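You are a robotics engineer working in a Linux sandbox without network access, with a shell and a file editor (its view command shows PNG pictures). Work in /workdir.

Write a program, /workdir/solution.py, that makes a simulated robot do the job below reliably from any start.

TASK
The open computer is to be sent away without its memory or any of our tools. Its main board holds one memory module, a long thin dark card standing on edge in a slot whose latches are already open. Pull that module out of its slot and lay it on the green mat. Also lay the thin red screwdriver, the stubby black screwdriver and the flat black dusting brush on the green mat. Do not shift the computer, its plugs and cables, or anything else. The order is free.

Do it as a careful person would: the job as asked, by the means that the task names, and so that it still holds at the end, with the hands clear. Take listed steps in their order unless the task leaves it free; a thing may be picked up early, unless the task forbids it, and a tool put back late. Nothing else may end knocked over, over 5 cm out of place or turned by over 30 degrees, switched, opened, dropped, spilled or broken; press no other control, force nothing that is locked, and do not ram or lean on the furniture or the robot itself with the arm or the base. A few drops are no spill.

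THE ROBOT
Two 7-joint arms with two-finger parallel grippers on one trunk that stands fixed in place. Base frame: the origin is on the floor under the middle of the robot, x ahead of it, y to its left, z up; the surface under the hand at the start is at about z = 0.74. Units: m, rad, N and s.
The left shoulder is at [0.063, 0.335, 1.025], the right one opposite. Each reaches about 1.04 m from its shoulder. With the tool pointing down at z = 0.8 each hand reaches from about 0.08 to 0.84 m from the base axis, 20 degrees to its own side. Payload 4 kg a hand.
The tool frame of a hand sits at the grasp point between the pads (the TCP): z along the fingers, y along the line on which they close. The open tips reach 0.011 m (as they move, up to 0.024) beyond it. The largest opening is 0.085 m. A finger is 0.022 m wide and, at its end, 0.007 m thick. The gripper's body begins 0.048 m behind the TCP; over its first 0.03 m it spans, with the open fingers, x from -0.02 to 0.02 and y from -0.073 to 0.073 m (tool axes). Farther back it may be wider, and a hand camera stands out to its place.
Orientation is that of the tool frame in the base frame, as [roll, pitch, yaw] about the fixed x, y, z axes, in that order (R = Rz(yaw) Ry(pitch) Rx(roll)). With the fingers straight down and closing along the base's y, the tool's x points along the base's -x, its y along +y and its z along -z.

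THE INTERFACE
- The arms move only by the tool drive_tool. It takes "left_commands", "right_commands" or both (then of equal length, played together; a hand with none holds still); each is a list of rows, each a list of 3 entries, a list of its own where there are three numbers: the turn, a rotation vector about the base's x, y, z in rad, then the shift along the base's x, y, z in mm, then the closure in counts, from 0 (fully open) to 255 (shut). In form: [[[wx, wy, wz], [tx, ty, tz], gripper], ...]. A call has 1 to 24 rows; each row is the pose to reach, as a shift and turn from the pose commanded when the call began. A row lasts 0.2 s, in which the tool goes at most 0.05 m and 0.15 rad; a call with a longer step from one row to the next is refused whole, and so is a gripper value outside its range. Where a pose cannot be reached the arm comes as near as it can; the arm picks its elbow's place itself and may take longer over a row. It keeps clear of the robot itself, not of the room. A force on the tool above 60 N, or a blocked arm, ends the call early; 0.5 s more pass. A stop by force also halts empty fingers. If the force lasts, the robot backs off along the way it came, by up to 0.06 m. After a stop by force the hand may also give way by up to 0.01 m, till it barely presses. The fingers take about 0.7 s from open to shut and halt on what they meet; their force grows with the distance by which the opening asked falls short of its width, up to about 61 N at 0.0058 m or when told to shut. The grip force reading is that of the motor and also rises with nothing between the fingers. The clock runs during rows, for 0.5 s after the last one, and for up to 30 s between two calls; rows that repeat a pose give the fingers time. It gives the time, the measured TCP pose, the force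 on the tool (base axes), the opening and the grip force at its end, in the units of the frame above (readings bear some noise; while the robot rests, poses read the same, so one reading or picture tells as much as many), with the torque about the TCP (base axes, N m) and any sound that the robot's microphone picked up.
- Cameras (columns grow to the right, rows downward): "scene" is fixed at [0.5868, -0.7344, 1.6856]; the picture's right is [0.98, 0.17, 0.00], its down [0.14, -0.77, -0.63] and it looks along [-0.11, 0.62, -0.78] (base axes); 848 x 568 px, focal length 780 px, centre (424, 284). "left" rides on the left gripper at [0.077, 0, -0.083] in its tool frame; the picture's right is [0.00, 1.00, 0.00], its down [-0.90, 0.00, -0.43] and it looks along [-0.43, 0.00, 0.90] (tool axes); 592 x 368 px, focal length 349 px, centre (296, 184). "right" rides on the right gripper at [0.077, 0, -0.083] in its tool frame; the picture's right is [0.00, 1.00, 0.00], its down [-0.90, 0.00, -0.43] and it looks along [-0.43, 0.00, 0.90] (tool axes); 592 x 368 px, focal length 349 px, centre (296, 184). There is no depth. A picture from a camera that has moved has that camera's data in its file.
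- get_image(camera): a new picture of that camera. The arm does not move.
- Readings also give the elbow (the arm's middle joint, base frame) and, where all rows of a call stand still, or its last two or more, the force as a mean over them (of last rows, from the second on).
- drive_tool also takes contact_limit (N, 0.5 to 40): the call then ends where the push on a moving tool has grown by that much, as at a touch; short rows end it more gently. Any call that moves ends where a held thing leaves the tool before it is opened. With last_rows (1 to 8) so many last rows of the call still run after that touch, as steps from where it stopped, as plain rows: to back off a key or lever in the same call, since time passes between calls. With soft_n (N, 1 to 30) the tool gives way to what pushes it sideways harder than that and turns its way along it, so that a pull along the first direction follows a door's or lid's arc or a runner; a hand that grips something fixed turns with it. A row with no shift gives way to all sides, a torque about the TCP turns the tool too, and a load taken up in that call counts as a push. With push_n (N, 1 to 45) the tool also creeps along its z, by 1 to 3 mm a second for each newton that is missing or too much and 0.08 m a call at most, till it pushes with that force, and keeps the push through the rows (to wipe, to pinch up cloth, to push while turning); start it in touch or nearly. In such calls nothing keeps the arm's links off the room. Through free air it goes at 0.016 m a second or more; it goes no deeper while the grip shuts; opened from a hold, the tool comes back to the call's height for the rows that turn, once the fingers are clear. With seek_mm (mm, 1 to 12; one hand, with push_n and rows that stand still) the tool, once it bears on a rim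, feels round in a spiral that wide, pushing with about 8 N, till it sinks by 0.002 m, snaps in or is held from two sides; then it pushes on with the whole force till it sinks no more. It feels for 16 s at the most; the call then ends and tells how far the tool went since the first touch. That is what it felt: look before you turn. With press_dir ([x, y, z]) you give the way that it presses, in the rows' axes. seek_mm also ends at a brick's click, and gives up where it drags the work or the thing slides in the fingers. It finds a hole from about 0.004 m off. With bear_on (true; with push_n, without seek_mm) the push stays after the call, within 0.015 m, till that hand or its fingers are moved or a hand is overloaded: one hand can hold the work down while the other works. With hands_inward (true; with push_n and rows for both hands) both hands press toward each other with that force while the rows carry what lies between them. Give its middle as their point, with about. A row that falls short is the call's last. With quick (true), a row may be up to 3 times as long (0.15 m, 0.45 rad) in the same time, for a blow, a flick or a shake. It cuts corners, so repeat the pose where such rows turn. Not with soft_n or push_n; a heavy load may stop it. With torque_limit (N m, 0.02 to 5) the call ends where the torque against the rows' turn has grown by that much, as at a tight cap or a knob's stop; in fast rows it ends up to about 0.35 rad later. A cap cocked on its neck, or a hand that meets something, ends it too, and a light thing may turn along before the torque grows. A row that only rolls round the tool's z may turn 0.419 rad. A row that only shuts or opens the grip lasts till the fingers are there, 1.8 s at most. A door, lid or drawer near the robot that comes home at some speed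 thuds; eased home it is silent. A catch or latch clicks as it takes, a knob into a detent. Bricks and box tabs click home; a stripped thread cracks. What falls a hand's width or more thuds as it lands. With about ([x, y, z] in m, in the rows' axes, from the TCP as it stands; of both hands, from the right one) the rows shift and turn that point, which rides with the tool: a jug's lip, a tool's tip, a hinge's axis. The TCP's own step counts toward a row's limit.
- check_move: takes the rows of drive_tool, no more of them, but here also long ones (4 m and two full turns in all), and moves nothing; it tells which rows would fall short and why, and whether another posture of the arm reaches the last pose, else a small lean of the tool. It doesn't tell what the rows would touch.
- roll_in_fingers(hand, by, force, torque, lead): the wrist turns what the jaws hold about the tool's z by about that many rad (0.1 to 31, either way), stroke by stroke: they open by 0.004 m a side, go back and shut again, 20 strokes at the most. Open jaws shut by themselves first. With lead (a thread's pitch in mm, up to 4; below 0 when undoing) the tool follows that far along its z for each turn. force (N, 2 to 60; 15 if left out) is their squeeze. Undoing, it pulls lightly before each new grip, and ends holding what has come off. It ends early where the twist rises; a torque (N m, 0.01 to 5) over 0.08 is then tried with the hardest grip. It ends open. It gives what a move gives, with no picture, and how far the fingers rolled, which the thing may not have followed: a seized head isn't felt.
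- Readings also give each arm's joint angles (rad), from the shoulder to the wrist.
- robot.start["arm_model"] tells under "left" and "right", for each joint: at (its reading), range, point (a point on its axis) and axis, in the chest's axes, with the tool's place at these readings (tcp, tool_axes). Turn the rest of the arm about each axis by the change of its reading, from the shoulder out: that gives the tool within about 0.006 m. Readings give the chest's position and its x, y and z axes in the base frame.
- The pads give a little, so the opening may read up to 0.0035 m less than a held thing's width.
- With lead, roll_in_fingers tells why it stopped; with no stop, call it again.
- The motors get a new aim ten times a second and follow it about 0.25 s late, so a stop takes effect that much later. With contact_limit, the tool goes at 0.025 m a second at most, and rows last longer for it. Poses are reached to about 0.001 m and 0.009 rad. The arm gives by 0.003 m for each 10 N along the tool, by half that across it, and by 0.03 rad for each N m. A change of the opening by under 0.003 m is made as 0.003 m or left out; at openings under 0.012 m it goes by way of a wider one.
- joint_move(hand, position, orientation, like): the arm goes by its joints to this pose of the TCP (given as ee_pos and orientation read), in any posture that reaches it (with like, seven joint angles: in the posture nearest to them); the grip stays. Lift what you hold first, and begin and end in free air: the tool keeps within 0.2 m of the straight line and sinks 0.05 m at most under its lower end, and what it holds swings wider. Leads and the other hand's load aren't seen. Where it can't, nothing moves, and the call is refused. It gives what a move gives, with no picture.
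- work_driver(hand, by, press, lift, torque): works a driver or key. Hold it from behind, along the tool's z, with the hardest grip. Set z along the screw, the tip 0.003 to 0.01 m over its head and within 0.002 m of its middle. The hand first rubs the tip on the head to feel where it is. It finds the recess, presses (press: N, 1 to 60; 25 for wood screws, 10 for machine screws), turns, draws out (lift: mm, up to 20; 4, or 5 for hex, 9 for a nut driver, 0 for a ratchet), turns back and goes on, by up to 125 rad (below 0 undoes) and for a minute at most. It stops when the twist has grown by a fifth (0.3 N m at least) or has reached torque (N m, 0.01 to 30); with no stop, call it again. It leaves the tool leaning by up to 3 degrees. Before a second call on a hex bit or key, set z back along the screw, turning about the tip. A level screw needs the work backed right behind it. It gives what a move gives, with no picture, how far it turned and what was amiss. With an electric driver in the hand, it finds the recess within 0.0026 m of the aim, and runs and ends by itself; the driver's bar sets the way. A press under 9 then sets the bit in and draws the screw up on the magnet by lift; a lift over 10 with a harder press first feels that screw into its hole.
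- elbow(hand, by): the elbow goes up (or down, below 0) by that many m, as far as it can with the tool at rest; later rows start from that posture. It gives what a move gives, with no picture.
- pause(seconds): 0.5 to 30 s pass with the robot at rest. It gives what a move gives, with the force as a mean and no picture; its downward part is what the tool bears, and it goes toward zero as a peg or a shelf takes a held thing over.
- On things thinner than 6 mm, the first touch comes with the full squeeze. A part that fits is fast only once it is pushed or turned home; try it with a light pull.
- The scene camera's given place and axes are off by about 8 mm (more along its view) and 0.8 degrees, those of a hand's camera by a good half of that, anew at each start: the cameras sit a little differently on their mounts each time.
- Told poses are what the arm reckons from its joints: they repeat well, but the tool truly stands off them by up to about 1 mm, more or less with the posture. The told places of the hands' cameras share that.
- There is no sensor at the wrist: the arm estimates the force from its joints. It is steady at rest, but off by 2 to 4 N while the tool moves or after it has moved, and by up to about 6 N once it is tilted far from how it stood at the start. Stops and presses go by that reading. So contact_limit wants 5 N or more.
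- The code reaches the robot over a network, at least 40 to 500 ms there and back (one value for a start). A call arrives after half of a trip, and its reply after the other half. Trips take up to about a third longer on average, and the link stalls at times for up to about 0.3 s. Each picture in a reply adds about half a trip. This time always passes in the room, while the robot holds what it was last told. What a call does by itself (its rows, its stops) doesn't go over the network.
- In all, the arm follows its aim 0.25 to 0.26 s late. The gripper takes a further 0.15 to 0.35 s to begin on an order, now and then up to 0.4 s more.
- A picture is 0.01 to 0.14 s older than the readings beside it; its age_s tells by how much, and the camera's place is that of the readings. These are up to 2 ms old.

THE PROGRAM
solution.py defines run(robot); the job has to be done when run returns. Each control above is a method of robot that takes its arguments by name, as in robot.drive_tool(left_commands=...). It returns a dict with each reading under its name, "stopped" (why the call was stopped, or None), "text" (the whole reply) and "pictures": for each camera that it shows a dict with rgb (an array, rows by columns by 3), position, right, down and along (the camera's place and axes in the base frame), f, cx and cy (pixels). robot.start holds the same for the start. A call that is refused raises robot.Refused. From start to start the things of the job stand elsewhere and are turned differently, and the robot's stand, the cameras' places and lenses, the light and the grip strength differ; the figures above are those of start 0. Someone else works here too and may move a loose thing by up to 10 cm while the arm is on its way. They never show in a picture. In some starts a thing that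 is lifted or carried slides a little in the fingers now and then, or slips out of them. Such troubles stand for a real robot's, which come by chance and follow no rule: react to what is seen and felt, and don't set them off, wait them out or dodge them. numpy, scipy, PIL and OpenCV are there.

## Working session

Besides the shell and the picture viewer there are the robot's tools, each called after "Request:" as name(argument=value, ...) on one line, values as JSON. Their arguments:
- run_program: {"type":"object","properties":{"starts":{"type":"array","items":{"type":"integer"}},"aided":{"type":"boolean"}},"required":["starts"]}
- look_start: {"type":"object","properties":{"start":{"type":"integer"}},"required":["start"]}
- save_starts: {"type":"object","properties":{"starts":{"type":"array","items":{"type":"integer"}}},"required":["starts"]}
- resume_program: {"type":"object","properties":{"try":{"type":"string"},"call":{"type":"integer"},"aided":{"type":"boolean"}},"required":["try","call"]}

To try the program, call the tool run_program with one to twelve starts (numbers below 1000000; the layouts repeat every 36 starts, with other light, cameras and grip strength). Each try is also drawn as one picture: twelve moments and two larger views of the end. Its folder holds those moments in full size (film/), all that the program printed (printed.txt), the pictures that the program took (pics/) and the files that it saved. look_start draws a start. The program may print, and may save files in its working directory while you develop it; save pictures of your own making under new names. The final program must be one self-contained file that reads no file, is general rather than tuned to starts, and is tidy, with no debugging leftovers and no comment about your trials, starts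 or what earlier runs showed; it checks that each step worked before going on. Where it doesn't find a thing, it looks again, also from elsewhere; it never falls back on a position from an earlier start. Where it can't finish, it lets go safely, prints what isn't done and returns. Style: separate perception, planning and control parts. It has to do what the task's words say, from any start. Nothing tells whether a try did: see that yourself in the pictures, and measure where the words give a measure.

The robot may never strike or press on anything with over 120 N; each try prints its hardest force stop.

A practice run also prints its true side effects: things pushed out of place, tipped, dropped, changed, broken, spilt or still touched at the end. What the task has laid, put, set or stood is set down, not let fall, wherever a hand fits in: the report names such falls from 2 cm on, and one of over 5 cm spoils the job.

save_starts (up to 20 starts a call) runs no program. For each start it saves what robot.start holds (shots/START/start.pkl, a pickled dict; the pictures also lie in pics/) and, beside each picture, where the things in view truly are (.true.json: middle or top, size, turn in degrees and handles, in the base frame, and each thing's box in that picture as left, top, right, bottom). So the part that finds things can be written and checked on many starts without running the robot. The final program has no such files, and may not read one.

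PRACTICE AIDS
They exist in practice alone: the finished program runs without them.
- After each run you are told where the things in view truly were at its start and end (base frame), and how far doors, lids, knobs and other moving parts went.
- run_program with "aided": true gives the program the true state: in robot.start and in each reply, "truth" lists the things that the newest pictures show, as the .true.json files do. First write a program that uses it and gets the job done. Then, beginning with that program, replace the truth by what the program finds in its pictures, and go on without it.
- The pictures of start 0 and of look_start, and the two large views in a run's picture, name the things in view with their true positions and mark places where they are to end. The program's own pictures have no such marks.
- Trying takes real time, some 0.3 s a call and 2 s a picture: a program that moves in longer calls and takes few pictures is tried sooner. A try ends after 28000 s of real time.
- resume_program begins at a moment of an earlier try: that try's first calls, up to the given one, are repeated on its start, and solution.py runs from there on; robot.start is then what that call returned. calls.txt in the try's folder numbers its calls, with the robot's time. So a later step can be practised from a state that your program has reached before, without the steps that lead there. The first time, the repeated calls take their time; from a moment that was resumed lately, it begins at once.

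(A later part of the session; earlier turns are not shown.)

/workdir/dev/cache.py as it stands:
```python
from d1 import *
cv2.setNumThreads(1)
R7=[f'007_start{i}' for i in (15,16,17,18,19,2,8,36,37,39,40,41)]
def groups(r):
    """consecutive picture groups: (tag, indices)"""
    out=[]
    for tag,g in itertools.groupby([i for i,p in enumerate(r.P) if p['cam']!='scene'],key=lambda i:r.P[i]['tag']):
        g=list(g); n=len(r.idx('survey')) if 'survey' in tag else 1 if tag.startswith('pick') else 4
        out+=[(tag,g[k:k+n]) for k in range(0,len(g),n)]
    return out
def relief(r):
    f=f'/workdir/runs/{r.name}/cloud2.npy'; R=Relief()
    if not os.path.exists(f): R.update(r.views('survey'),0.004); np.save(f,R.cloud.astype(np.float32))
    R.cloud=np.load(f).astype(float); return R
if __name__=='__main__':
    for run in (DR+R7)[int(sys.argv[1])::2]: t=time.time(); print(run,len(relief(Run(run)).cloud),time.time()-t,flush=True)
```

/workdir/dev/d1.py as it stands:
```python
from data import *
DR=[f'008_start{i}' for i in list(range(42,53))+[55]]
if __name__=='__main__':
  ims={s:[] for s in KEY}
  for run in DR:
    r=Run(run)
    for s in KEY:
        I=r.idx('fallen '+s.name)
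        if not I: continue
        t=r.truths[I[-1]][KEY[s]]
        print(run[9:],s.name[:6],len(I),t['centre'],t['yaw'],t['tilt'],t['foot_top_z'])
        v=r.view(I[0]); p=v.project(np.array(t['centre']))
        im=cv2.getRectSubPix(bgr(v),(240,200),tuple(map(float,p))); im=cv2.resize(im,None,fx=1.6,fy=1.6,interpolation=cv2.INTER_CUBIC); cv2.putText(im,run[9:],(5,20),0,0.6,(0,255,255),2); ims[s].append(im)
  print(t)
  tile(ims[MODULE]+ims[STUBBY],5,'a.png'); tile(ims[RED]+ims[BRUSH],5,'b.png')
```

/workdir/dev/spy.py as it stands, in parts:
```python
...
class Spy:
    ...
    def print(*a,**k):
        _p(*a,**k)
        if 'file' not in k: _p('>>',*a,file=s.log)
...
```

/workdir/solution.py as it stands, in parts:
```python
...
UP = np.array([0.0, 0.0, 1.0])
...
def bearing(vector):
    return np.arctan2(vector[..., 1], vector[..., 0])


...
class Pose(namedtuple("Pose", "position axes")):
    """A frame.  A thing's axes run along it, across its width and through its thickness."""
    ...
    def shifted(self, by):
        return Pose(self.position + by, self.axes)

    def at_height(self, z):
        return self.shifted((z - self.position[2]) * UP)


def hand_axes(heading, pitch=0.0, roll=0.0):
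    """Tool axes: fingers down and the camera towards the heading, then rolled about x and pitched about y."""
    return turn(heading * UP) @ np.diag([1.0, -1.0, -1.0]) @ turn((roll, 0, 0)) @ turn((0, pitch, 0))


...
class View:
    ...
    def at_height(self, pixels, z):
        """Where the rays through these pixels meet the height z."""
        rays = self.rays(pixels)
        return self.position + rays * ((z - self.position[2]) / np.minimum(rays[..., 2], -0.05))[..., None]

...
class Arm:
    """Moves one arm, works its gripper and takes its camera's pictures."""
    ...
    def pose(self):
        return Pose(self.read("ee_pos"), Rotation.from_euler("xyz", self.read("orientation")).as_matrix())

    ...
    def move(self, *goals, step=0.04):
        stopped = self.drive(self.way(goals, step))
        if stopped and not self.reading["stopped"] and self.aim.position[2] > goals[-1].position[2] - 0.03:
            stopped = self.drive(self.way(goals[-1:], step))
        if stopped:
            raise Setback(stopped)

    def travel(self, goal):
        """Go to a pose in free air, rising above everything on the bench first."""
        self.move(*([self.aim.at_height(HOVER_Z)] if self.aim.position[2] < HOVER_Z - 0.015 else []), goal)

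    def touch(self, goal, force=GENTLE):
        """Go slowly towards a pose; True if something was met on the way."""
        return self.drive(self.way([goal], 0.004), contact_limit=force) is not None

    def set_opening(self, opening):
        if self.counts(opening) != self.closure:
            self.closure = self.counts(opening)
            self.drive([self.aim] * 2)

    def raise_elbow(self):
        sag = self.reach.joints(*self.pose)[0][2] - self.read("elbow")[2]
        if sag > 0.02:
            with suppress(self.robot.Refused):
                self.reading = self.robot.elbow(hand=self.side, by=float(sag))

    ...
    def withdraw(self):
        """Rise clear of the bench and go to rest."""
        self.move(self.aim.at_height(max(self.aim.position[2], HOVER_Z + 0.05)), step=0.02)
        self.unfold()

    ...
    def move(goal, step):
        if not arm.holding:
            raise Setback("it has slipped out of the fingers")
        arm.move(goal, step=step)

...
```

```bash
cd /workdir && dev/lg 020_start151 175 | grep -v "^confirms\|^-- carry\|^-- set down\|^standing" 
```

```text
===== dusting brush
-- survey
mounts [[0.7, -4.0, 2.8, 6.2, 1.6, 0.9], [0.9, 1.4, -0.5, -3.7, -8.1, 5.3]] mat [0.676 0.229 0.742] 0.124
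search 0.76 [0.6368, -0.1563, 0.9059] yaw -116 sl -0 r 0 | 0.76 [0.6368, -0.1563, 0.9059] yaw -116 sl -0 r 0 | 0.75 [0.6368, -0.1563, 0.9057] yaw -116 sl -0 r -0
-- close dusting brush
search 0.79 [0.6373, -0.1554, 0.9066] yaw -116 sl 0 r -0 | 0.79 [0.6374, -0.1554, 0.9068] yaw -116 sl -0 r 0 | 0.79 [0.6373, -0.1554, 0.9066] yaw -116 sl -0 r -0
located dusting brush [0.6373, -0.1554, 0.9066] yaw -116 sl 0 r -0
plan r 3.5 cost 2.0 crowd 1.1 deep -3@-11,22,21 at 34,0,21 z0.928 Z 8,15,-99 Y 90,-44,0 op 48,30
-- pick dusting brush
-- close dusting brush
    TRUTH dusting brush [0.664, 0.14, 0.746] 180.0 0 [0.742, 0.75]
search 0.77 [0.6636, 0.1378, 0.7453] yaw 179 sl 0 r 0 | 0.77 [0.6638, 0.1378, 0.7454] yaw 180 sl -0 r 0 | 0.77 [0.6638, 0.1378, 0.7449] yaw 180 sl -0 r 0
located dusting brush [0.6636, 0.1378, 0.7453] yaw 179 sl 0 r 0
===== stubby black screwdriver
search 0.61 [0.3814, -0.0884, 0.9085] yaw 38 sl -6 r 0 | 0.39 [0.7448, 0.0641, 0.7442] yaw -93 sl 0 r -0 | 0.38 [0.8854, 0.2719, 0.7515] yaw 87 sl 0 r -0
-- close stubby black screwdriver
search 0.65 [0.3821, -0.0884, 0.908] yaw 38 sl -2 r 0 | 0.39 [0.3471, -0.1087, 0.9063] yaw -155 sl 0 r 0 | 0.36 [0.3959, -0.2199, 0.8063] yaw 163 sl 2 r 0
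located stubby black screwdriver [0.3821, -0.0884, 0.908] yaw 38 sl -2 r 0
plan l 1.5 cost 0.7 crowd 0.4 deep -4@-11,24,20 at -20,0,13 z0.921 Z -2,-2,-100 Y -62,79,0 op 53,35
-- close stubby black screwdriver
search 0.65 [0.3817, -0.0876, 0.9094] yaw 38 sl -4 r -0 | 0.36 [0.3218, -0.1234, 0.9037] yaw 101 sl 2 r 0 | 0.36 [0.3459, -0.1061, 0.9066] yaw -161 sl -3 r -0
located stubby black screwdriver [0.3817, -0.0876, 0.9094] yaw 38 sl -4 r -0
plan l 0.8 cost 0.5 crowd 0.2 deep -4@11,26,20 at -20,0,13 z0.923 Z -5,-4,-100 Y 61,-79,0 op 53,35
-- pick stubby black screwdriver
>> stubby black screwdriver: stopped in row 17 (left hand): the held thing left the tool; the commanded pose is now the measured one
-- close stubby black screwdriver
>> stubby black screwdriver: stopped in row 1 (left hand): the held thing left the tool; the commanded pose is now the measured one
===== thin red screwdriver
search 0.67 [0.3943, -0.2315, 0.81] yaw -91 sl -0 r 0 | 0.25 [0.494, -0.1999, 0.8202] yaw 117 sl -1 r 0 | 0.19 [0.7676, -0.5587, 0.9077] yaw 93 sl 0 r -0
-- close thin red screwdriver
    TRUTH stubby screwdriver [0.575, 0.5, 0.773] 83.0 24 [0.75, 0.796]
search 0.70 [0.3949, -0.2302, 0.8088] yaw -90 sl -0 r -0 | 0.35 [0.4974, -0.2282, 0.8151] yaw 130 sl -0 r -0 | 0.35 [0.4961, -0.1992, 0.8179] yaw -57 sl 1 r 0
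located thin red screwdriver [0.3949, -0.2302, 0.8088] yaw -90 sl -0 r -0
plan l 1.2 cost 0.8 crowd 0.3 deep -14@11,-15,24 at -14,0,18 z0.827 Z 0,0,-100 Y -100,0,0 op 30,12
-- pick thin red screwdriver
-- close thin red screwdriver
    TRUTH small red screwdriver [0.627, 0.3, 0.747] 105.0 60 [0.739, 0.755]
search 0.72 [0.6482, 0.3045, 0.7466] yaw -165 sl 0 r 0 | 0.05 [0.7666, 0.1991, 0.8698] yaw -92 sl 0 r 0 | 0.05 [0.4861, 0.4175, 0.7493] yaw 87 sl 0 r -0
located thin red screwdriver [0.6482, 0.3045, 0.7466] yaw -165 sl 0 r 0
===== memory module
-- close memory module
located memory module [0.4609, -0.212, 0.7731] yaw 90 sl 0 r 90
plan l 6.6 cost 6.0 crowd 4.4 deep -9@-6,-12,24 at 40,20,0 z0.793 Z 0,0,-100 Y -100,0,0 op 10,3 F
-- pick memory module
-- close memory module
    TRUTH four gigabyte memory module [0.762, 0.228, 0.744] -30.0 90 [0.742, 0.745]
search 0.62 [0.7628, 0.2274, 0.7433] yaw -91 sl 0 r -0 | 0.62 [0.7627, 0.2274, 0.7433] yaw -91 sl 0 r -1 | 0.62 [0.7627, 0.2274, 0.7433] yaw -91 sl 0 r -0
located memory module [0.7628, 0.2274, 0.7433] yaw -91 sl 0 r -0
-- review
reviewed 3
===== stubby black screwdriver
-- close stubby black screwdriver
search 0.35 [0.3214, -0.1234, 0.9019] yaw 101 sl 1 r 0 | 0.34 [0.321, -0.0848, 0.8999] yaw -101 sl 2 r -0 | 0.32 [0.3939, -0.0758, 0.8969] yaw -176 sl 3 r -0
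-- far stubby black screwdriver
search 0.42 [0.6365, 0.1395, 0.7466] yaw 4 sl 0 r -0 | 0.41 [0.4378, -0.3337, 0.7612] yaw -0 sl -16 r -0 | 0.41 [0.5931, 0.1349, 0.7534] yaw 177 sl -0 r -0
-- close stubby black screwdriver
search 0.45 [0.6382, 0.1402, 0.7481] yaw 2 sl 0 r 0 | 0.42 [0.5975, 0.1401, 0.7498] yaw 178 sl 5 r -0 | 0.38 [0.6144, 0.1392, 0.7461] yaw -1 sl 0 r -0
located stubby black screwdriver [0.5975, 0.1401, 0.7498] yaw 178 sl 5 r -0
plan l 2.3 cost 2.0 crowd 1.3 deep -1@-11,-26,20 at -22,0,14 z0.762 Z 10,0,-100 Y -4,-100,0 op 53,35
-- pick stubby black screwdriver
-- close stubby black screwdriver
    TRUTH dusting brush [0.746, 0.268, 0.749] 180.0 3 [0.742, 0.757]
search 0.43 [0.7209, 0.2635, 0.7472] yaw -6 sl 0 r -0 | 0.42 [0.6799, 0.2668, 0.7475] yaw -180 sl 0 r -0 | 0.37 [0.7625, 0.1683, 0.7427] yaw -87 sl -6 r 0
-- close stubby black screwdriver
search 0.42 [0.7211, 0.2637, 0.7478] yaw -5 sl 0 r -0 | 0.41 [0.6799, 0.2672, 0.7483] yaw 179 sl 0 r 0 | 0.36 [0.7616, 0.169, 0.7429] yaw -88 sl -6 r 0
located stubby black screwdriver [0.7211, 0.2637, 0.7478] yaw -5 sl 0 r -0
-- review
reviewed 2
===== dusting brush
-- close dusting brush
search 0.67 [0.7458, 0.2669, 0.7499] yaw 180 sl -3 r 0 | 0.67 [0.7458, 0.2669, 0.7497] yaw -180 sl -2 r 0 | 0.65 [0.746, 0.2669, 0.7502] yaw 180 sl -3 r -31
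-- far dusting brush
search 0.62 [0.746, 0.2669, 0.7495] yaw -180 sl -2 r 1 | 0.62 [0.746, 0.2671, 0.7491] yaw 180 sl -3 r 1 | 0.60 [0.7464, 0.2669, 0.7502] yaw 179 sl -3 r -33
-- close dusting brush
search 0.28 [0.5168, 0.3581, 0.752] yaw -178 sl -0 r -59 | 0.26 [0.5122, 0.3577, 0.753] yaw -177 sl -0 r 43 | 0.25 [0.5128, 0.3574, 0.7542] yaw -176 sl -1 r 0
-- close dusting brush
search 0.60 [0.7459, 0.2677, 0.7479] yaw -180 sl -1 r -0 | 0.60 [0.746, 0.2678, 0.7474] yaw -180 sl -1 r -0 | 0.60 [0.7458, 0.2677, 0.7478] yaw -180 sl -0 r -0
-- resurvey
mounts [[0.7, -4.0, 2.8, 6.2, 1.6, 0.9], [0.9, 1.4, -0.5, -3.7, -8.1, 5.3]] mat [0.676 0.229 0.742] 0.124
search 0.65 [0.7461, 0.2672, 0.7474] yaw 179 sl -2 r 0 | 0.65 [0.7462, 0.2673, 0.7474] yaw 179 sl -2 r 1 | 0.65 [0.7461, 0.2673, 0.7471] yaw 179 sl -2 r 0
>> dusting brush: it is nowhere to be seen
===== stubby black screwdriver
-- close stubby black screwdriver
search 0.42 [0.7203, 0.2636, 0.7467] yaw -6 sl 0 r 0 | 0.41 [0.6796, 0.2672, 0.7462] yaw 179 sl 0 r 0 | 0.36 [0.7604, 0.1695, 0.7449] yaw -89 sl -6 r 0
located stubby black screwdriver [0.7203, 0.2636, 0.7467] yaw -6 sl 0 r 0
>> NOT DONE: the dusting brush has not been laid on the mat and seen there.
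>> The stubby black screwdriver lies on the mat.
>> The thin red screwdriver lies on the mat.
>> The memory module lies on the mat.
cpu 319.286508585
```

View /workdir/runs/020_start151/film.png

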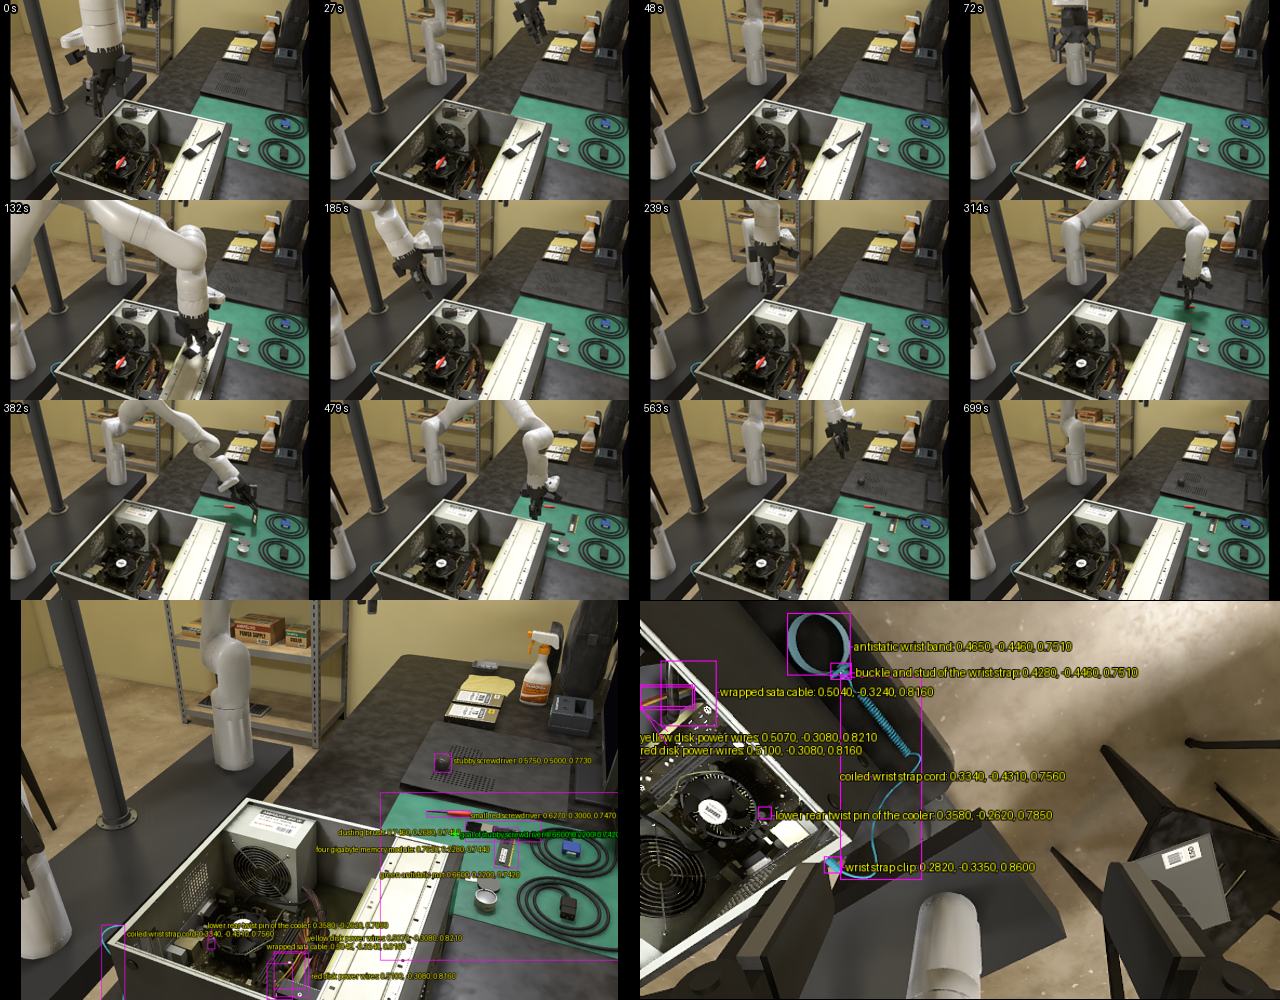

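```bash
cd /workdir && dev/ll 020_start151 170 | grep -A9 -m1 "^-- pick stubby" | tail -3;  dev/ll 020_start151 170 | grep -B5 -A8 -m1 "^>> stubby"; grep -h "TRUTH stubby" runs/*/log.txt /dev/null | wc -l; for r in runs/0[12]*; do n=$(grep -c "TRUTH stubby" $r/log.txt); [ $n -gt 1 ] && echo "$(basename $r): $(grep "TRUTH stubby" $r/log.txt | sed 's/.*screwdriver//' | tr '\n' '|')"; done; grep -h "TRUTH stubby" runs/0{17,20}*/log.txt | awk '{print $8}' | sort -n | tr '\n' ' '
```

```text
  235.4 drive l [0.3669, -0.0992, 0.9235] F [-0.6, 1.2, 0.7] op 0.0355 52.5   
  237.6 drive l [0.3664, -0.0993, 0.9534] F [0.0, 0.7, -1.3] op 0.0355 52.8 {'contact_limit': 15}  
-- carry
  235.4 drive l [0.3669, -0.0992, 0.9235] F [-0.6, 1.2, 0.7] op 0.0355 52.5   
  237.6 drive l [0.3664, -0.0993, 0.9534] F [0.0, 0.7, -1.3] op 0.0355 52.8 {'contact_limit': 15}  
-- carry
  238.9 drive l [0.3665, -0.0992, 1.0236] F [-0.7, -0.8, -0.1] op 0.0355 53.2   
  243.3 drive l [0.5968, 0.2569, 1.0229] F [-2.0, 0.2, 0.9] op 0.0211 0.7  stopped in row 17 (left hand): the held thing left the tool; the comma {'heard': 'thud'}
>> stubby black screwdriver: stopped in row 17 (left hand): the held thing left the tool; the commanded pose is now the measured one
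-- close stubby black screwdriver
  243.9 drive l [0.5956, 0.256, 1.0218] F [-0.6, -0.1, 0.7] op 0.0 43.4  stopped in row 1 (left hand): the held thing left the tool; the comman 
>> stubby black screwdriver: stopped in row 1 (left hand): the held thing left the tool; the commanded pose is now the measured one
  244.7 drive l [0.5956, 0.2563, 1.0399] F [-1.5, 0.1, -0.1] op 0.0 42.7   
  251.0 joint l [0.33, 0.5497, 1.1197] F [-0.3, -1.5, 1.1] op 0.0 43.4   
===== thin red screwdriver
search 0.67 [0.3943, -0.2315, 0.81] yaw -91 sl -0 r 0 | 0.25 [0.494, -0.1999, 0.8202] yaw 117 sl -1 r 0 | 0.19 [0.7676, -0.5587, 0.9077] yaw 93 sl 0 r -0
-- close thin red screwdriver
154
010_start74:  [0.42, -0.05, 0.91] 28.0 100 [0.885, 0.934]| [0.418, -0.058, 0.91] 32.0 100 [0.885, 0.934]| [0.766, 0.251, 0.756] 69.0 100 [0.729, 0.783]|
010_start76:  [0.373, -0.079, 0.911] 163.0 64 [0.884, 0.938]| [0.592, -0.142, 0.762] -47.0 129 [0.725, 0.798]| [0.591, -0.143, 0.761] -46.0 133 [0.723, 0.799]|
010_start77:  [0.399, 0.182, 0.754] -162.0 78 [0.728, 0.781]| [0.689, 0.184, 0.756] -157.0 78 [0.73, 0.783]|
010_start79:  [0.379, -0.084, 0.911] 41.0 0 [0.895, 0.928]| [0.696, 0.277, 0.758] 91.0 0 [0.742, 0.775]|
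017_start117:  [0.289, -0.041, 0.912] -3.0 78 [0.878, 0.947]| [0.561, 0.134, 0.754] -2.0 139 [0.721, 0.787]|
017_start119:  [0.372, -0.081, 0.911] 169.0 0 [0.895, 0.928]| [0.601, 0.291, 0.758] -149.0 22 [0.736, 0.781]|
017_start120:  [0.41, -0.014, 0.911] 4.0 0 [0.895, 0.928]| [0.752, 0.342, 0.758] 45.0 0 [0.742, 0.775]|
020_start147:  [0.643, 0.318, 0.757] -156.0 76 [0.73, 0.783]| [0.546, 0.274, 0.756] -99.0 78 [0.73, 0.783]|
020_start148:  [0.593, 0.273, 0.758] -105.0 0 [0.742, 0.775]| [0.547, 0.233, 0.758] -109.0 0 [0.742, 0.775]|
020_start155:  [0.357, -0.061, 0.911] 169.0 0 [0.895, 0.928]| [0.591, 0.276, 0.758] -105.0 0 [0.742, 0.775]|
0 0 0 0 0 0 0 0 0 0 0 0 0 0 0 0 0 0 22 22 22 24 76 78 78 139 grep: runs/012_start108/log.txt: No such file or directory
bash: [: -gt: unary operator expected
grep: runs/015_start88/log.txt: No such file or directory
bash: [: -gt: unary operator expected
grep: runs/016_start88/log.txt: No such file or directory
bash: [: -gt: unary operator expected
grep: runs/018_start120/log.txt: No such file or directory
bash: [: -gt: unary operator expected
```

```bash
cd /workdir && grep -h -A12 '"stubby screwdriver"' shots/*/pics/*scene*.true.json 2>/dev/null | head -0; python - <<'E'
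import pickle,glob,json
for r in ['020_start147','020_start151']:
    P=pickle.load(open(f'runs/{r}/pics.pkl','rb')); last=None
    for i,p in enumerate(P):
        for t in p['truth'] or []:
            if 'stubby' in t['name'] or ('red screw' in t['name'] and i<12):
                k=(t['name'],t['centre'],t['tilt'])
                if k!=last and (i>24 or i<1): print(r,i,p['tag'],t)
                last=k if 'stubby' in t['name'] else last
E
for r in 020_start147 010_start74 010_start77 020_start155; do echo $r; dev/ll $r 150 | awk '/^-- pick stubby/{on=1} /^-- close|^=====/{on=0} on&&/op 0.0[23]/&&!/contact/' | head -6; done; cat dev/rp.py | head -40
```

```text
020_start147 0 survey {'name': 'small red screwdriver', 'centre': [0.345, -0.208, 0.807], 'size': [0.012, 0.095, 0.011], 'yaw': 0.0, 'tilt': 0, 'foot_top_z': [0.802, 0.813]}
020_start147 0 survey {'name': 'stubby screwdriver', 'centre': [0.33, -0.07, 0.911], 'size': [0.095, 0.036, 0.033], 'yaw': 0.0, 'tilt': 0, 'foot_top_z': [0.895, 0.928], 'handles': [[0.304, -0.07, 0.911]]}
020_start147 51 close stubby black screwdriver {'name': 'stubby screwdriver', 'centre': [0.643, 0.318, 0.757], 'size': [0.095, 0.036, 0.033], 'yaw': -156.0, 'tilt': 76, 'foot_top_z': [0.73, 0.783], 'handles': [[0.667, 0.329, 0.759]]}
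020_start147 61 close stubby black screwdriver {'name': 'stubby screwdriver', 'centre': [0.546, 0.274, 0.756], 'size': [0.095, 0.036, 0.033], 'yaw': -99.0, 'tilt': 78, 'foot_top_z': [0.73, 0.783], 'handles': [[0.549, 0.299, 0.759]]}
020_start151 0 survey {'name': 'small red screwdriver', 'centre': [0.395, -0.208, 0.807], 'size': [0.012, 0.095, 0.011], 'yaw': 0.0, 'tilt': 0, 'foot_top_z': [0.802, 0.813]}
020_start151 0 survey {'name': 'stubby screwdriver', 'centre': [0.382, -0.086, 0.911], 'size': [0.095, 0.036, 0.033], 'yaw': 39.0, 'tilt': 0, 'foot_top_z': [0.895, 0.928], 'handles': [[0.362, -0.102, 0.911]]}
020_start151 42 close thin red screwdriver {'name': 'stubby screwdriver', 'centre': [0.575, 0.5, 0.773], 'size': [0.095, 0.036, 0.033], 'yaw': 83.0, 'tilt': 24, 'foot_top_z': [0.75, 0.796], 'handles': [[0.572, 0.475, 0.772]]}
020_start147
  295.3 drive l [0.3087, -0.067, 0.9277] F [2.1, 1.8, -0.7] op 0.0349 56.4   
  299.0 drive l [0.3087, -0.0673, 1.0174] F [3.3, 1.2, -2.3] op 0.0349 56.7   
  303.4 drive l [0.5546, 0.3033, 1.0183] F [0.6, 2.2, -2.0] op 0.0349 57.0   
  357.5 drive l [0.6686, 0.328, 0.7692] F [-0.9, 2.9, 4.2] op 0.0316 56.5   
  361.1 drive l [0.6685, 0.3273, 0.8784] F [1.8, 2.0, -0.7] op 0.0316 56.6   
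  363.4 drive l [0.5509, 0.3008, 0.8783] F [0.7, -0.4, 0.7] op 0.0316 56.9   
010_start74
  387.3 drive l [0.343, -0.0903, 0.9213] F [-1.0, 1.5, -0.8] op 0.0352 49.3   
  390.2 drive l [0.3428, -0.0908, 0.9507] F [0.3, 0.6, -1.1] op 0.0352 48.8   
  391.9 drive l [0.3431, -0.0903, 1.0159] F [0.1, 0.8, -1.5] op 0.0352 49.4   
  458.6 drive l [0.3938, -0.0637, 0.9225] F [-0.3, 1.4, 2.4] op 0.0314 49.6   
  461.8 drive l [0.3947, -0.0633, 0.9527] F [-0.1, 1.6, -1.6] op 0.0314 50.0   
  506.4 drive l [0.3932, -0.0739, 0.9224] F [-0.6, 0.0, 1.0] op 0.0314 49.6   
010_start77
  424.0 drive l [0.3827, -0.0466, 0.929] F [-1.5, 0.9, 1.1] op 0.0353 45.6   
  427.1 drive l [0.3826, -0.0459, 0.9603] F [-0.7, -0.9, -0.5] op 0.0353 46.2   
  428.8 drive l [0.3829, -0.046, 1.0211] F [-1.3, 0.7, 0.0] op 0.0353 45.7   
  692.5 drive l [0.4235, 0.1914, 0.768] F [-0.9, 0.5, 1.3] op 0.0316 45.7   
  695.7 drive l [0.423, 0.1914, 0.7978] F [-0.7, 0.4, -0.1] op 0.0316 45.8   
  697.3 drive l [0.4231, 0.1913, 0.8654] F [-0.2, 0.2, -0.2] op 0.0316 45.7   
020_start155
  288.5 drive l [0.3831, -0.0622, 0.9248] F [-1.2, 2.0, 6.3] op 0.0356 56.9   
  341.9 drive l [0.3895, -0.0694, 0.9214] F [-0.7, -0.8, 2.5] op 0.0356 58.1   
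  345.7 drive l [0.389, -0.0693, 1.0171] F [-0.6, 0.6, -2.4] op 0.0356 57.7   
  350.7 drive l [0.6013, 0.3088, 1.0167] F [-1.4, 0.2, -3.2] op 0.0356 57.5   
  353.2 drive l [0.6007, 0.3083, 0.8126] F [-0.6, -0.2, -1.3] op 0.0356 57.4   
# replay: rebuild the bench at each plan call of a run from its log and pictures
from cache import *
import re,copy
def parse_pose(t):
    m=re.search(r'\[([^\]]*)\] yaw (\S+) sl (\S+) r (\S+)',t); p=np.array(eval(m[1])); y,s,r=np.radians([float(m[i]) for i in(2,3,4)])
    return Pose(p,turn(y*UP)@turn((0,-s,0))@turn((np.arcsin(np.clip(np.sin(r)/np.cos(s),-1,1)),0,0)))
def shape_of(t): return [s for s in KEY if s.name in t][0]
if __name__=='__main__':
  for run in sys.argv[2:][int(sys.argv[1])::2]:
    r=Run(run); B=Bench(); B.relief=relief(r); V=r.views('survey'); B.relief.shade(V); B.mat.update(V); del V
    G={I[-1]:(t,I) for t,I in groups(r)}; out=[]
    for l in open(f'/workdir/runs/{run}/log.txt'):
        if l.startswith('  pic'):
            i=int(l.split()[1])
            if i in G and G[i][0].startswith(('close','far')) and 'brush' not in G[i][0]:
                V=[r.view(k) for k in G[i][1]]
                if V[0].at_height(V[0].K[:2,2],0.75)[1]<B.mat.middle[1]-0.08: B.relief.update(V,0.012*(0.21 if G[i][0][0]=='c' else 0.38))
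        if l.startswith('located'):
            s=shape_of(l); th=parse_pose(l); B.relief.remove(s,th)
        if l.startswith('plan'): out.append(dict(shape=s.name,thing=tuple(th),pic=i,line=l[:40],heights=B.relief.heights(),mat=copy.deepcopy(B.mat.__dict__),cloud=B.relief.cloud[norm(B.relief.cloud-th.position,axis=1)<0.25].astype(np.float32) if 'None' in l or s is MODULE else None))
    pickle.dump(out,open(f'/workdir/runs/{run}/plans.pkl','wb')); print(run,len(out),flush=True)
```

```bash
cd /workdir && for r in runs/0{10,17,20}*; do awk -v r=$(basename $r) '/TRUTH stubby/{t=$8; z=$6} /^located stubby/{ if(t!="" && $7+0<0.77) printf "%s true %s z %s -> z %s sl %s\n", r,t,z,$7,$11}' $r/log.txt; done; cat dev/cache.py | head -50
```

```text
010_start74 true 100 z 0.756] -> z 0.7552] sl -1
010_start77 true 78 z 0.754] -> z 0.7538] sl -2
010_start77 true 78 z 0.754] -> z 0.7543] sl -1
010_start77 true 78 z 0.756] -> z 0.7569] sl -1
010_start78 true 64 z 0.756] -> z 0.7553] sl -2
010_start79 true 0 z 0.758] -> z 0.7529] sl -1
010_start83 true 154 z 0.751] -> z 0.7542] sl -0
017_start111 true 0 z 0.758] -> z 0.7557] sl -2
017_start112 true 0 z 0.758] -> z 0.7537] sl -0
017_start113 true 0 z 0.758] -> z 0.7557] sl -1
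017_start114 true 0 z 0.758] -> z 0.7548] sl -0
017_start115 true 0 z 0.758] -> z 0.7554] sl -1
017_start116 true 0 z 0.758] -> z 0.7558] sl -0
017_start117 true 139 z 0.754] -> z 0.7566] sl 1
017_start118 true 22 z 0.758] -> z 0.7574] sl -1
017_start119 true 22 z 0.758] -> z 0.7538] sl -1
017_start120 true 0 z 0.758] -> z 0.7546] sl -1
020_start147 true 76 z 0.757] -> z 0.7557] sl -1
020_start147 true 78 z 0.756] -> z 0.7556] sl -0
020_start148 true 0 z 0.758] -> z 0.7559] sl -2
020_start148 true 0 z 0.758] -> z 0.7558] sl -2
020_start149 true 0 z 0.758] -> z 0.7548] sl -2
020_start150 true 0 z 0.758] -> z 0.7551] sl -0
020_start151 true 24 z 0.773] -> z 0.7498] sl 5
020_start151 true 24 z 0.773] -> z 0.7478] sl 0
020_start151 true 24 z 0.773] -> z 0.7467] sl 0
020_start152 true 0 z 0.758] -> z 0.7523] sl -1
020_start153 true 0 z 0.758] -> z 0.7539] sl -1
020_start154 true 22 z 0.758] -> z 0.7551] sl -2
020_start155 true 0 z 0.758] -> z 0.7549] sl -1
020_start156 true 0 z 0.758] -> z 0.7541] sl -1
from d1 import *
cv2.setNumThreads(1)
R7=[f'007_start{i}' for i in (15,16,17,18,19,2,8,36,37,39,40,41)]
def groups(r):
    """consecutive picture groups: (tag, indices)"""
    out=[]
    for tag,g in itertools.groupby([i for i,p in enumerate(r.P) if p['cam']!='scene'],key=lambda i:r.P[i]['tag']):
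        g=list(g); n=len(r.idx('survey')) if 'survey' in tag else 1 if tag.startswith('pick') else 4
        out+=[(tag,g[k:k+n]) for k in range(0,len(g),n)]
    return out
def relief(r):
    f=f'/workdir/runs/{r.name}/cloud2.npy'; R=Relief()
    if not os.path.exists(f): R.update(r.views('survey'),0.004); np.save(f,R.cloud.astype(np.float32))
    R.cloud=np.load(f).astype(float); return R
if __name__=='__main__':
    for run in (DR+R7)[int(sys.argv[1])::2]: t=time.time(); print(run,len(relief(Run(run)).cloud),time.time()-t,flush=True)
```

```bash
cd /workdir && python - <<'E'
import pickle,cv2,numpy as np
ims=[]
for r in ['020_start147','020_start155','020_start154','010_start77']:
    P=pickle.load(open(f'runs/{r}/pics.pkl','rb'))
    I=[i for i,p in enumerate(P) if p['tag'].startswith('pick stubby')]
    for i in (I[0],I[-2] if len(I)>2 else I[-1]):
        p=P[i]; t=[t for t in p['truth'] if 'stubby' in t['name']]
        if not t: continue
        t=t[0]; im=cv2.imdecode(p['rgb'],1)[...,::-1]; d=np.array(t['centre'])-p['position']; u=p['cx']+p['f']*(d@p['right'])/(d@p['along']); v=p['cy']+p['f']*(d@p['down'])/(d@p['along'])
        c=cv2.getRectSubPix(np.ascontiguousarray(im),(160,240),(float(u),float(v))); c=cv2.resize((255*(c/255.)**0.55).astype(np.uint8),(300,450),interpolation=cv2.INTER_CUBIC); cv2.putText(c,f"{r[9:]} {t['tilt']}",(5,20),0,0.6,(0,255,255),2); ims.append(c)
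while len(ims)%4: ims.append(ims[0]*0)
cv2.imwrite('dev/a.png',np.vstack([np.hstack(ims[i:i+4]) for i in range(0,len(ims),4)]))
E
```

```text
Traceback (most recent call last):
  File "<stdin>", line 4, in <module>
FileNotFoundError: [Errno 2] No such file or directory: 'runs/010_start77/pics.pkl'
```

View /workdir/dev/a.png

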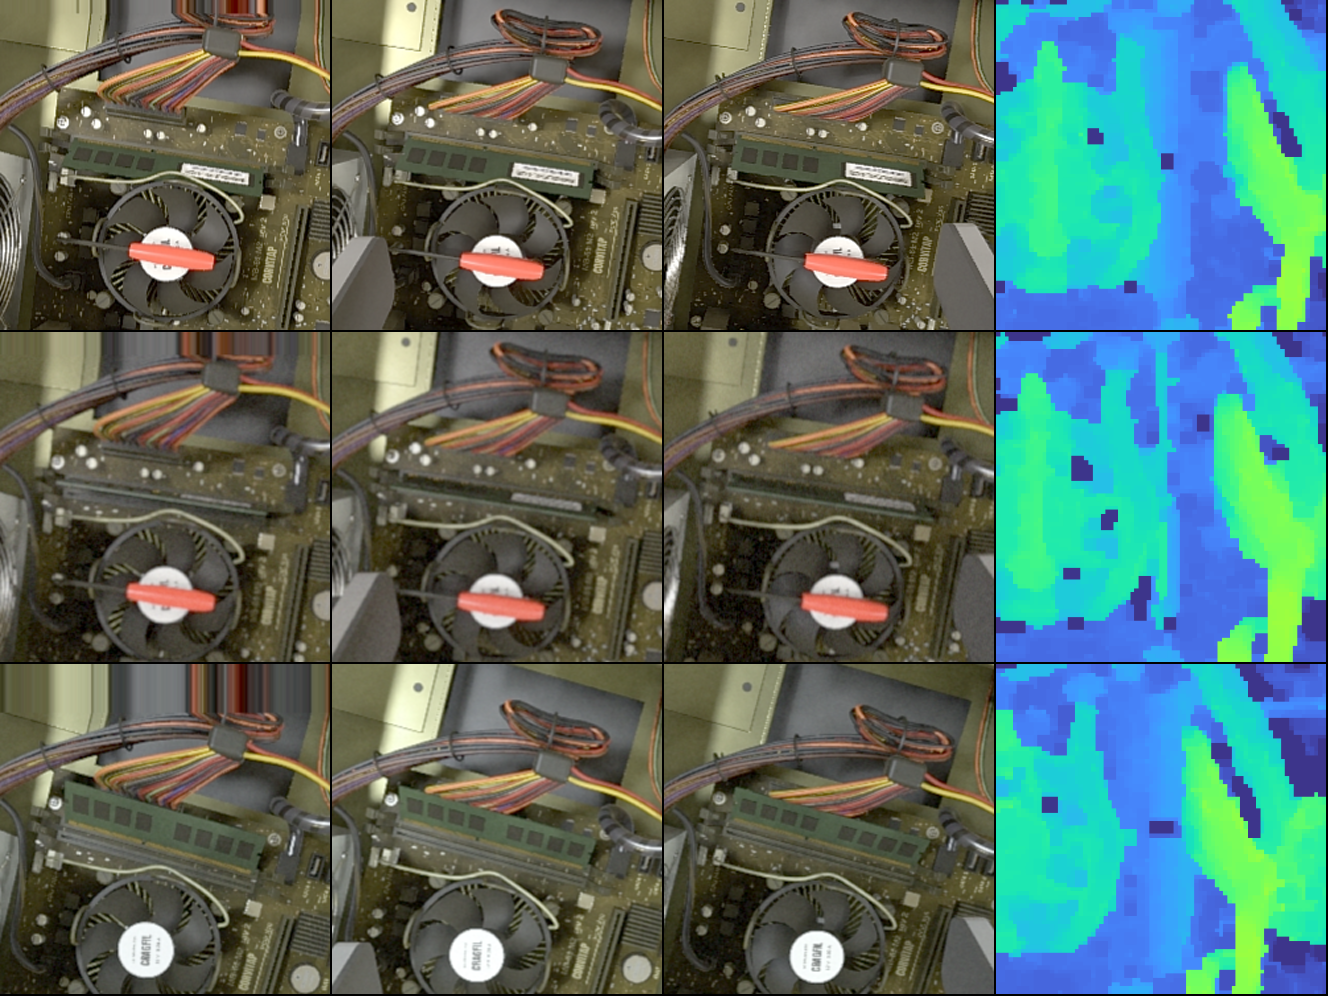

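```bash
cd /workdir && python - <<'E'
import pickle,cv2,numpy as np
ims=[]
for r in ['020_start147','020_start154']:
    P=pickle.load(open(f'runs/{r}/pics.pkl','rb'))
    I=[i for i,p in enumerate(P) if p['tag'].startswith('pick stubby')]
    for i in I[:4:] if r[-1]=='7' else I[:1]:
        p=P[i]; t=[t for t in p['truth'] if 'stubby' in t['name']]
        if not t: continue
        t=t[0]; im=cv2.imdecode(p['rgb'],1)[...,::-1]; d=np.array(t['centre'])-p['position']; u=p['cx']+p['f']*(d@p['right'])/(d@p['along']); v=p['cy']+p['f']*(d@p['down'])/(d@p['along'])
        c=cv2.getRectSubPix(np.ascontiguousarray(im),(160,280),(float(u),float(v))); c=cv2.resize((255*(c/255.)**0.55).astype(np.uint8),(240,420),interpolation=cv2.INTER_CUBIC); cv2.putText(c,f"{r[9:]} {t['tilt']}",(5,20),0,0.6,(0,255,255),2); ims.append(c)
cv2.imwrite('dev/a.png',np.hstack(ims))
E
cat dev/resume.py dev/mkres dev/probe.py
```

```text
# ---- development: go on from a moment of an earlier try
import json,sys
def _run(robot):
    name,sh,hint=json.load(open('/workdir/dev/cases.json'))[str(round(robot.start['left_joint angles'][0]*0+CASE(robot)))]
    sh=globals()[sh]; P=[p for p in pickle.load(open(f'/workdir/runs/{name}/pics.pkl','rb')) if p['tag']=='survey']; m=pickle.load(open(f'/workdir/runs/{name}/mounts.pkl','rb'))
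    SPY.pics+=P; pickle.dump(m,open('mounts.pkl','wb'))
    V=[View(dict(p,rgb=cv2.imdecode(p['rgb'],1)),p['opening'],m[p['cam']]) for p in P]
    j=Job(robot); b=j.bench; b.relief.cloud=np.load(f'/workdir/runs/{name}/cloud2.npy'); b.relief.shade(V); b.mat.update(V); b.first_views=V
    for s,a in j.arms.items(): a.mount=m[s]
    j.arm=max(j.arms.values(),key=lambda a:norm(a.pose.position-a.rest.position))
    first=Pose(*map(np.array,hint[0])); b.note(sh,first); b.relief.remove(sh,first); b.last_seen[sh]=Pose(np.array(hint[1]),first.axes)
    print(name,'TEST DROP'); j.ATTEMPTS=8
    try: j.fetch(sh,Round(0.42,35)); print('OK')
    except Setback as e: print(e)
def CASE(robot):
    T=[int(k) for k in json.load(open('/workdir/dev/cases.json'))]; return min(T,key=lambda t:abs(t-10*robot.start['time']))
#!/bin/bash
cd /workdir/dev; ./par mkres.py "$@"; python -c "
import json; a=json.load(open('cases0.json')); a.update(json.load(open('cases1.json'))); json.dump(a,open('cases.json','w'))"

def run(robot):
    L,A=Arm(robot,'left'),Arm(robot,'right'); L.travel(L.rest); A.travel(Pose(np.array([0.46,-0.28,0.99]),hand_axes(np.pi/2))); ims=[]
    def truth(keep=True):
        r=robot.get_image(camera=A.side); t=[t for t in r['truth'] if t['name'].startswith('four')]
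        if keep: ims.append(r['pictures'][A.side]['rgb'][120:,130:460,::-1])
        return t[0] if t else None
    for st,pitch,roll,op,dx,deep in VARS:
        A.set_opening(0.05); t=truth(0); c=np.array(t['centre']); yaw=np.radians((t['yaw']+90)%180); al=level(yaw)
        ax=hand_axes(yaw,np.radians(pitch),np.radians(roll))
        at=lambda dz,o,dx=dx: Pose(c+st/1000*al+dz*UP+(dx/1000,0,0)-ax[:,2]*tip_reach(o),ax)
        A.travel(at(0,0).at_height(HOVER_Z)); A.set_opening(op/1000); A.raise_elbow()
        tip=lambda: ((A.pose.out(np.array([0,0,tip_reach(A.opening)]))-c-st/1000*al)*1000).round(1).tolist()
        rep=lambda n: f" {n}{'!' if A.reading['stopped'] else ''} {tip()} F{A.read('ft_force').round().astype(int).tolist()} op{1000*A.opening:.1f}"+(' CLICK' if A.reading.get('heard') else '')
        s=f'{st,pitch,roll,op,dx,deep} Z{ax[:,2].round(2)} {t["centre"]} {t["yaw"]} {t["tilt"]}\n  '
        A.move(at(0.07,0),step=0.02)
        A.touch(at(0.015,0.03),20); s+=rep('high')
        A.touch(at(-deep/1000,0.03),20); s+=rep('low'); t=truth(); s+=f" tilt {t and t['tilt']}"
        A.set_opening(0); s+=rep('shut')+f" g{A.read('gripper_force')}"; truth()
        A.touch(A.pose.shifted(0.012*UP),40); t=truth(); s+=f' LIFT {t and t["centre"]} {A.opening}'
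        A.touch(A.aim.shifted(-0.010*UP),8); A.set_opening(op/1000-0.003)
        print(s); A.move(A.aim.shifted(0.06*UP),step=0.005); A.move(A.aim.at_height(0.93),step=0.02)
    cv2.imwrite('/workdir/dev/a.png',(255*(np.vstack([np.hstack(ims[k:k+3]) for k in range(0,len(ims),3)])/255)**.65).astype(np.uint8))
VARS=[(-68,12,0,40,0,5),(-68,12,-8,40,0,5),(-64,20,-5,40,0,4),(-70,0,-5,40,0,6)]
```

View /workdir/dev/a.png

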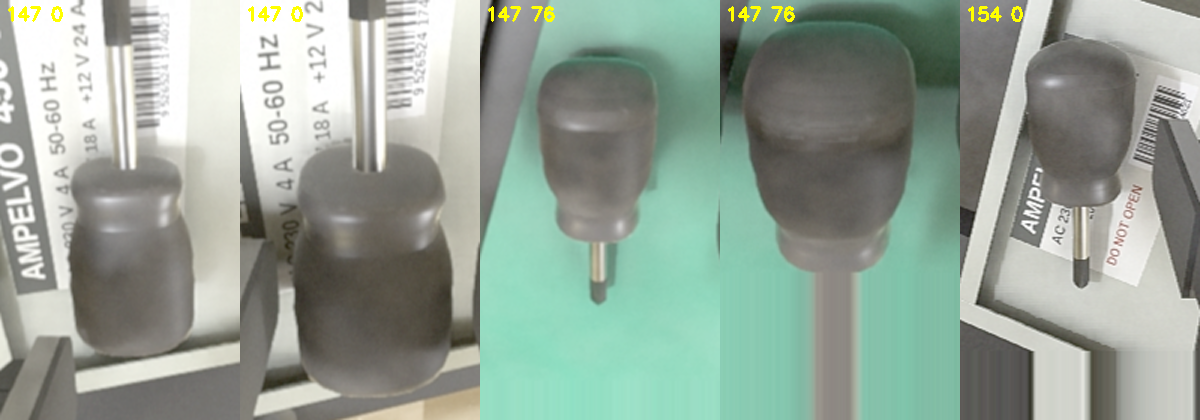

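```bash
cd /workdir && tail -3 runs/020_start147/calls.txt; cat > dev/probe2.py <<'E'

def run(robot):
    A=Arm(robot,'left'); A.travel(Pose(np.array([0.53,0.27,0.99]),hand_axes(0))); A.set_opening(0.055); A.raise_elbow()
    def truth():
        r=robot.get_image(camera='scene'); t=[t for t in r['truth'] if t['name'].startswith('stubby')]
        if not t: r=robot.get_image(camera=A.side); t=[t for t in r['truth'] if t['name'].startswith('stubby')]
        return t[0]
    t=truth(); home=np.array([0.55,0.22,0.759])
    for k in range(15):
        h=np.array(t['handles'][0]); yaw=np.radians(t['yaw']); yaw=bearing(np.array(t['centre'])-h)
        g=Pose(h+0.013*UP,hand_axes(yaw))
        A.move(g.at_height(0.82),step=0.02); A.touch(g); A.set_opening(0); op=A.opening
        A.move(A.aim.shifted(0.015*UP),step=0.01)
        ax=hand_axes(-np.pi/2,0,np.radians(ROLL)); p=Pose(home-0.013*ax[:,2],ax)
        A.move(p.shifted(0.015*UP),step=0.02); A.touch(p.shifted(-0.01*UP)); z=A.pose.position[2]; A.set_opening(0.047); A.move(A.aim.shifted(-0.06*ax[:,2]),step=0.01); A.set_opening(0.055)
        n=truth(); print(f"tilt {t['tilt']} z {t['centre'][2]} ext {1000*np.ptp(t['foot_top_z']):.0f} -> grip {1000*op:.1f}; moved {(1000*(np.array(n['handles'][0])-home)).round()}"); t=n
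        if k>2 and t['tilt']>160: break
    print(t); A.withdraw()
ROLL=28
E
cat src/*.py dev/probe2.py > solution.py
```

```text
269 634.2 s drive_tool
270 634.4 s get_image
271 643.1 s drive_tool
```

Request:
resume_program(try="020_start147", call=271, aided=true)

```text
start 147: the program ran to its end; ended at 901 s after 155 calls; force stops 0; side effects: none; picture: runs/021_start147/film.png
truly, at the start (base frame, m): four gigabyte memory module middle [0.411, -0.214, 0.773], turned 0.0 degrees; green antistatic mat top [0.61, 0.22, 0.742], turned 0.0 degrees; small red screwdriver middle [0.345, -0.208, 0.807], turned 0.0 degrees; dusting brush middle [0.598, -0.319, 0.907], turned 105.0 degrees; stubby screwdriver middle [0.33, -0.07, 0.911], turned 0.0 degrees; wrist strap clip middle [0.232, -0.335, 0.86], turned -180.0 degrees; power supply fan middle [0.325, -0.102, 0.822], turned to 0.0 degrees (shut 0.0, open 360.0); yellow disk power wires middle [0.457, -0.308, 0.821]; data plug at the disk middle [0.471, -0.359, 0.826], turned -176.0 degrees; wrapped sata cable middle [0.454, -0.324, 0.816]; red disk power wires middle [0.46, -0.308, 0.816]; processor power lead middle [0.356, -0.137, 0.784]; cooler fan middle [0.345, -0.225, 0.794], turned to -0.0 degrees (shut 0.0, open 360.0); red and black power wires middle [0.445, -0.22, 0.804]; red power wires middle [0.444, -0.213, 0.806]; red and black power wires middle [0.445, -0.226, 0.803]
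truly, at the end (base frame, m): four gigabyte memory module middle [0.664, 0.267, 0.744], turned 6.0 degrees; green antistatic mat top [0.61, 0.22, 0.742], turned 0.0 degrees; small red screwdriver middle [0.633, 0.313, 0.747], turned 75.0 degrees; dusting brush middle [0.615, 0.147, 0.746], turned -180.0 degrees; stubby screwdriver middle [0.557, 0.194, 0.759], turned -88.0 degrees; wrist strap clip middle [0.232, -0.335, 0.86], turned -179.0 degrees; data plug at the disk middle [0.471, -0.359, 0.826], turned -176.0 degrees; coiled wrist strap cord middle [0.284, -0.431, 0.756]; buckle and stud of the wrist strap middle [0.378, -0.446, 0.751], turned 0.0 degrees; antistatic wrist band middle [0.415, -0.446, 0.751], its own corners [[0.385, -0.449, 0.741], [0.385, -0.443, 0.741], [0.385, -0.443, 0.761], [0.385, -0.449, 0.761]], 20% lying open; wrapped sata cable middle [0.454, -0.324, 0.816]; yellow disk power wires middle [0.457, -0.308, 0.821]; red disk power wires middle [0.46, -0.308, 0.816]; old coin cell middle [0.35, -0.336, 0.759], turned 0.0 degrees; fitted hard disk middle [0.55, -0.349, 0.818], turned 179.0 degrees; lower rear twist pin of the cooler middle [0.308, -0.262, 0.785], turned to 0.0 degrees (shut 0.0, open 90.0)
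truly, parts that move: power supply fan turns from 0 (shut) to 360 (open) degrees: 0 at the start, 0 to 0 on the way, -0 at the end; cooler fan turns from 0 (shut) to 360 (open) degrees: -0 at the start, -1.3 to -0 on the way, -1.3 at the end; lower front twist pin of the cooler turns from 0 (shut) to 90 (open) degrees: 0 at the start, 0 to 0 on the way, 0 at the end; lower rear twist pin of the cooler turns from 0 (shut) to 90 (open) degrees: 0 at the start, 0 to 0 on the way, 0 at the end; upper front twist pin of the cooler turns from 0 (shut) to 90 (open) degrees: -0 at the start, -0 to -0 on the way, -0 at the end; upper rear twist pin of the cooler turns from 0 (shut) to 90 (open) degrees: 0 at the start, 0 to 0 on the way, 0 at the end; upper latch of the outer memory slot turns from 0 (shut) to 28 (open) degrees: 28 at the start, 28 to 28 on the way, 28 at the end; upper latch of the inner memory slot turns from 0 (shut) to 28 (open) degrees: 28 at the start, 28 to 28 on the way, 28 at the end
tilt 78 z 0.756 ext 53 -> grip 32.3; moved [5. 2. 0.]
tilt 79 z 0.757 ext 50 -> grip 32.8; moved [5. 0. 1.]
tilt 58 z 0.759 ext 54 -> grip 35.1; moved [2. 0. 1.]
tilt 43 z 0.759 ext 51 -> grip 36.4; moved [-7.  1. -1.]
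tilt 3 z 0.759 ext 37 -> grip 34.9; moved [ 9. -1. -1.]
tilt 3 z 0.759 ext 39 -> grip 35.1; moved [ 2.  0. -1.]
tilt 22 z 0.759 ext 48 -> grip 36.0; moved [ 6.  0. -1.]
tilt 22 z 0.759 ext 48 -> grip 36.0; moved [ 5.  0. -1.]
tilt 22 z 0.759 ext 48 -> grip 36.0; moved [ 6.  1. -1.]
tilt 22 z 0.759 ext 48 -> grip 36.0; moved [ 5.  1. -1.]
tilt 22 z 0.759 ext 48 -> grip 36.4; moved [ 7.  0. -1.]
tilt 22 z 0.759 ext 48 -> grip 36.0; moved [ 6.  1. -1.]
tilt 22 z 0.759 ext 48 -> grip 36.0; moved [ 4. -1. -1.]
tilt 22 z 0.759 ext 48 -> grip 36.0; moved [ 7.  0. -1.]
tilt 22 z 0.759 ext 48 -> grip 36.4; moved [ 6.  0. -1.]
{'name': 'stubby screwdriver', 'centre': [0.557, 0.194, 0.759], 'size': [0.095, 0.036, 0.033], 'yaw': -88.0, 'tilt': 22, 'foot_top_z': [0.735, 0.783], 'handles': [[0.556, 0.22, 0.758]]}
```

```bash
cd /workdir && grep -n get_image runs/021_start147/calls.txt | tail -17 | head -7; head -3 runs/021_start147/calls.txt; cat > dev/probe3.py <<'E'

def run(robot):
    A=Arm(robot,'left'); A.withdraw()
    print([t for t in robot.get_image(camera='scene')['truth'] if t['name'].startswith('stubby')])
E
cat src/*.py dev/probe3.py > solution.py
```

```text
270:270 634.4 s get_image
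274:274 648.8 s get_image
284:284 666.8 s get_image
294:294 682.4 s get_image
304:304 698.6 s get_image
314:314 714.6 s get_image
324:324 731.0 s get_image
1 7.5 s joint_move
2 15.2 s joint_move
3 19.4 s drive_tool
```

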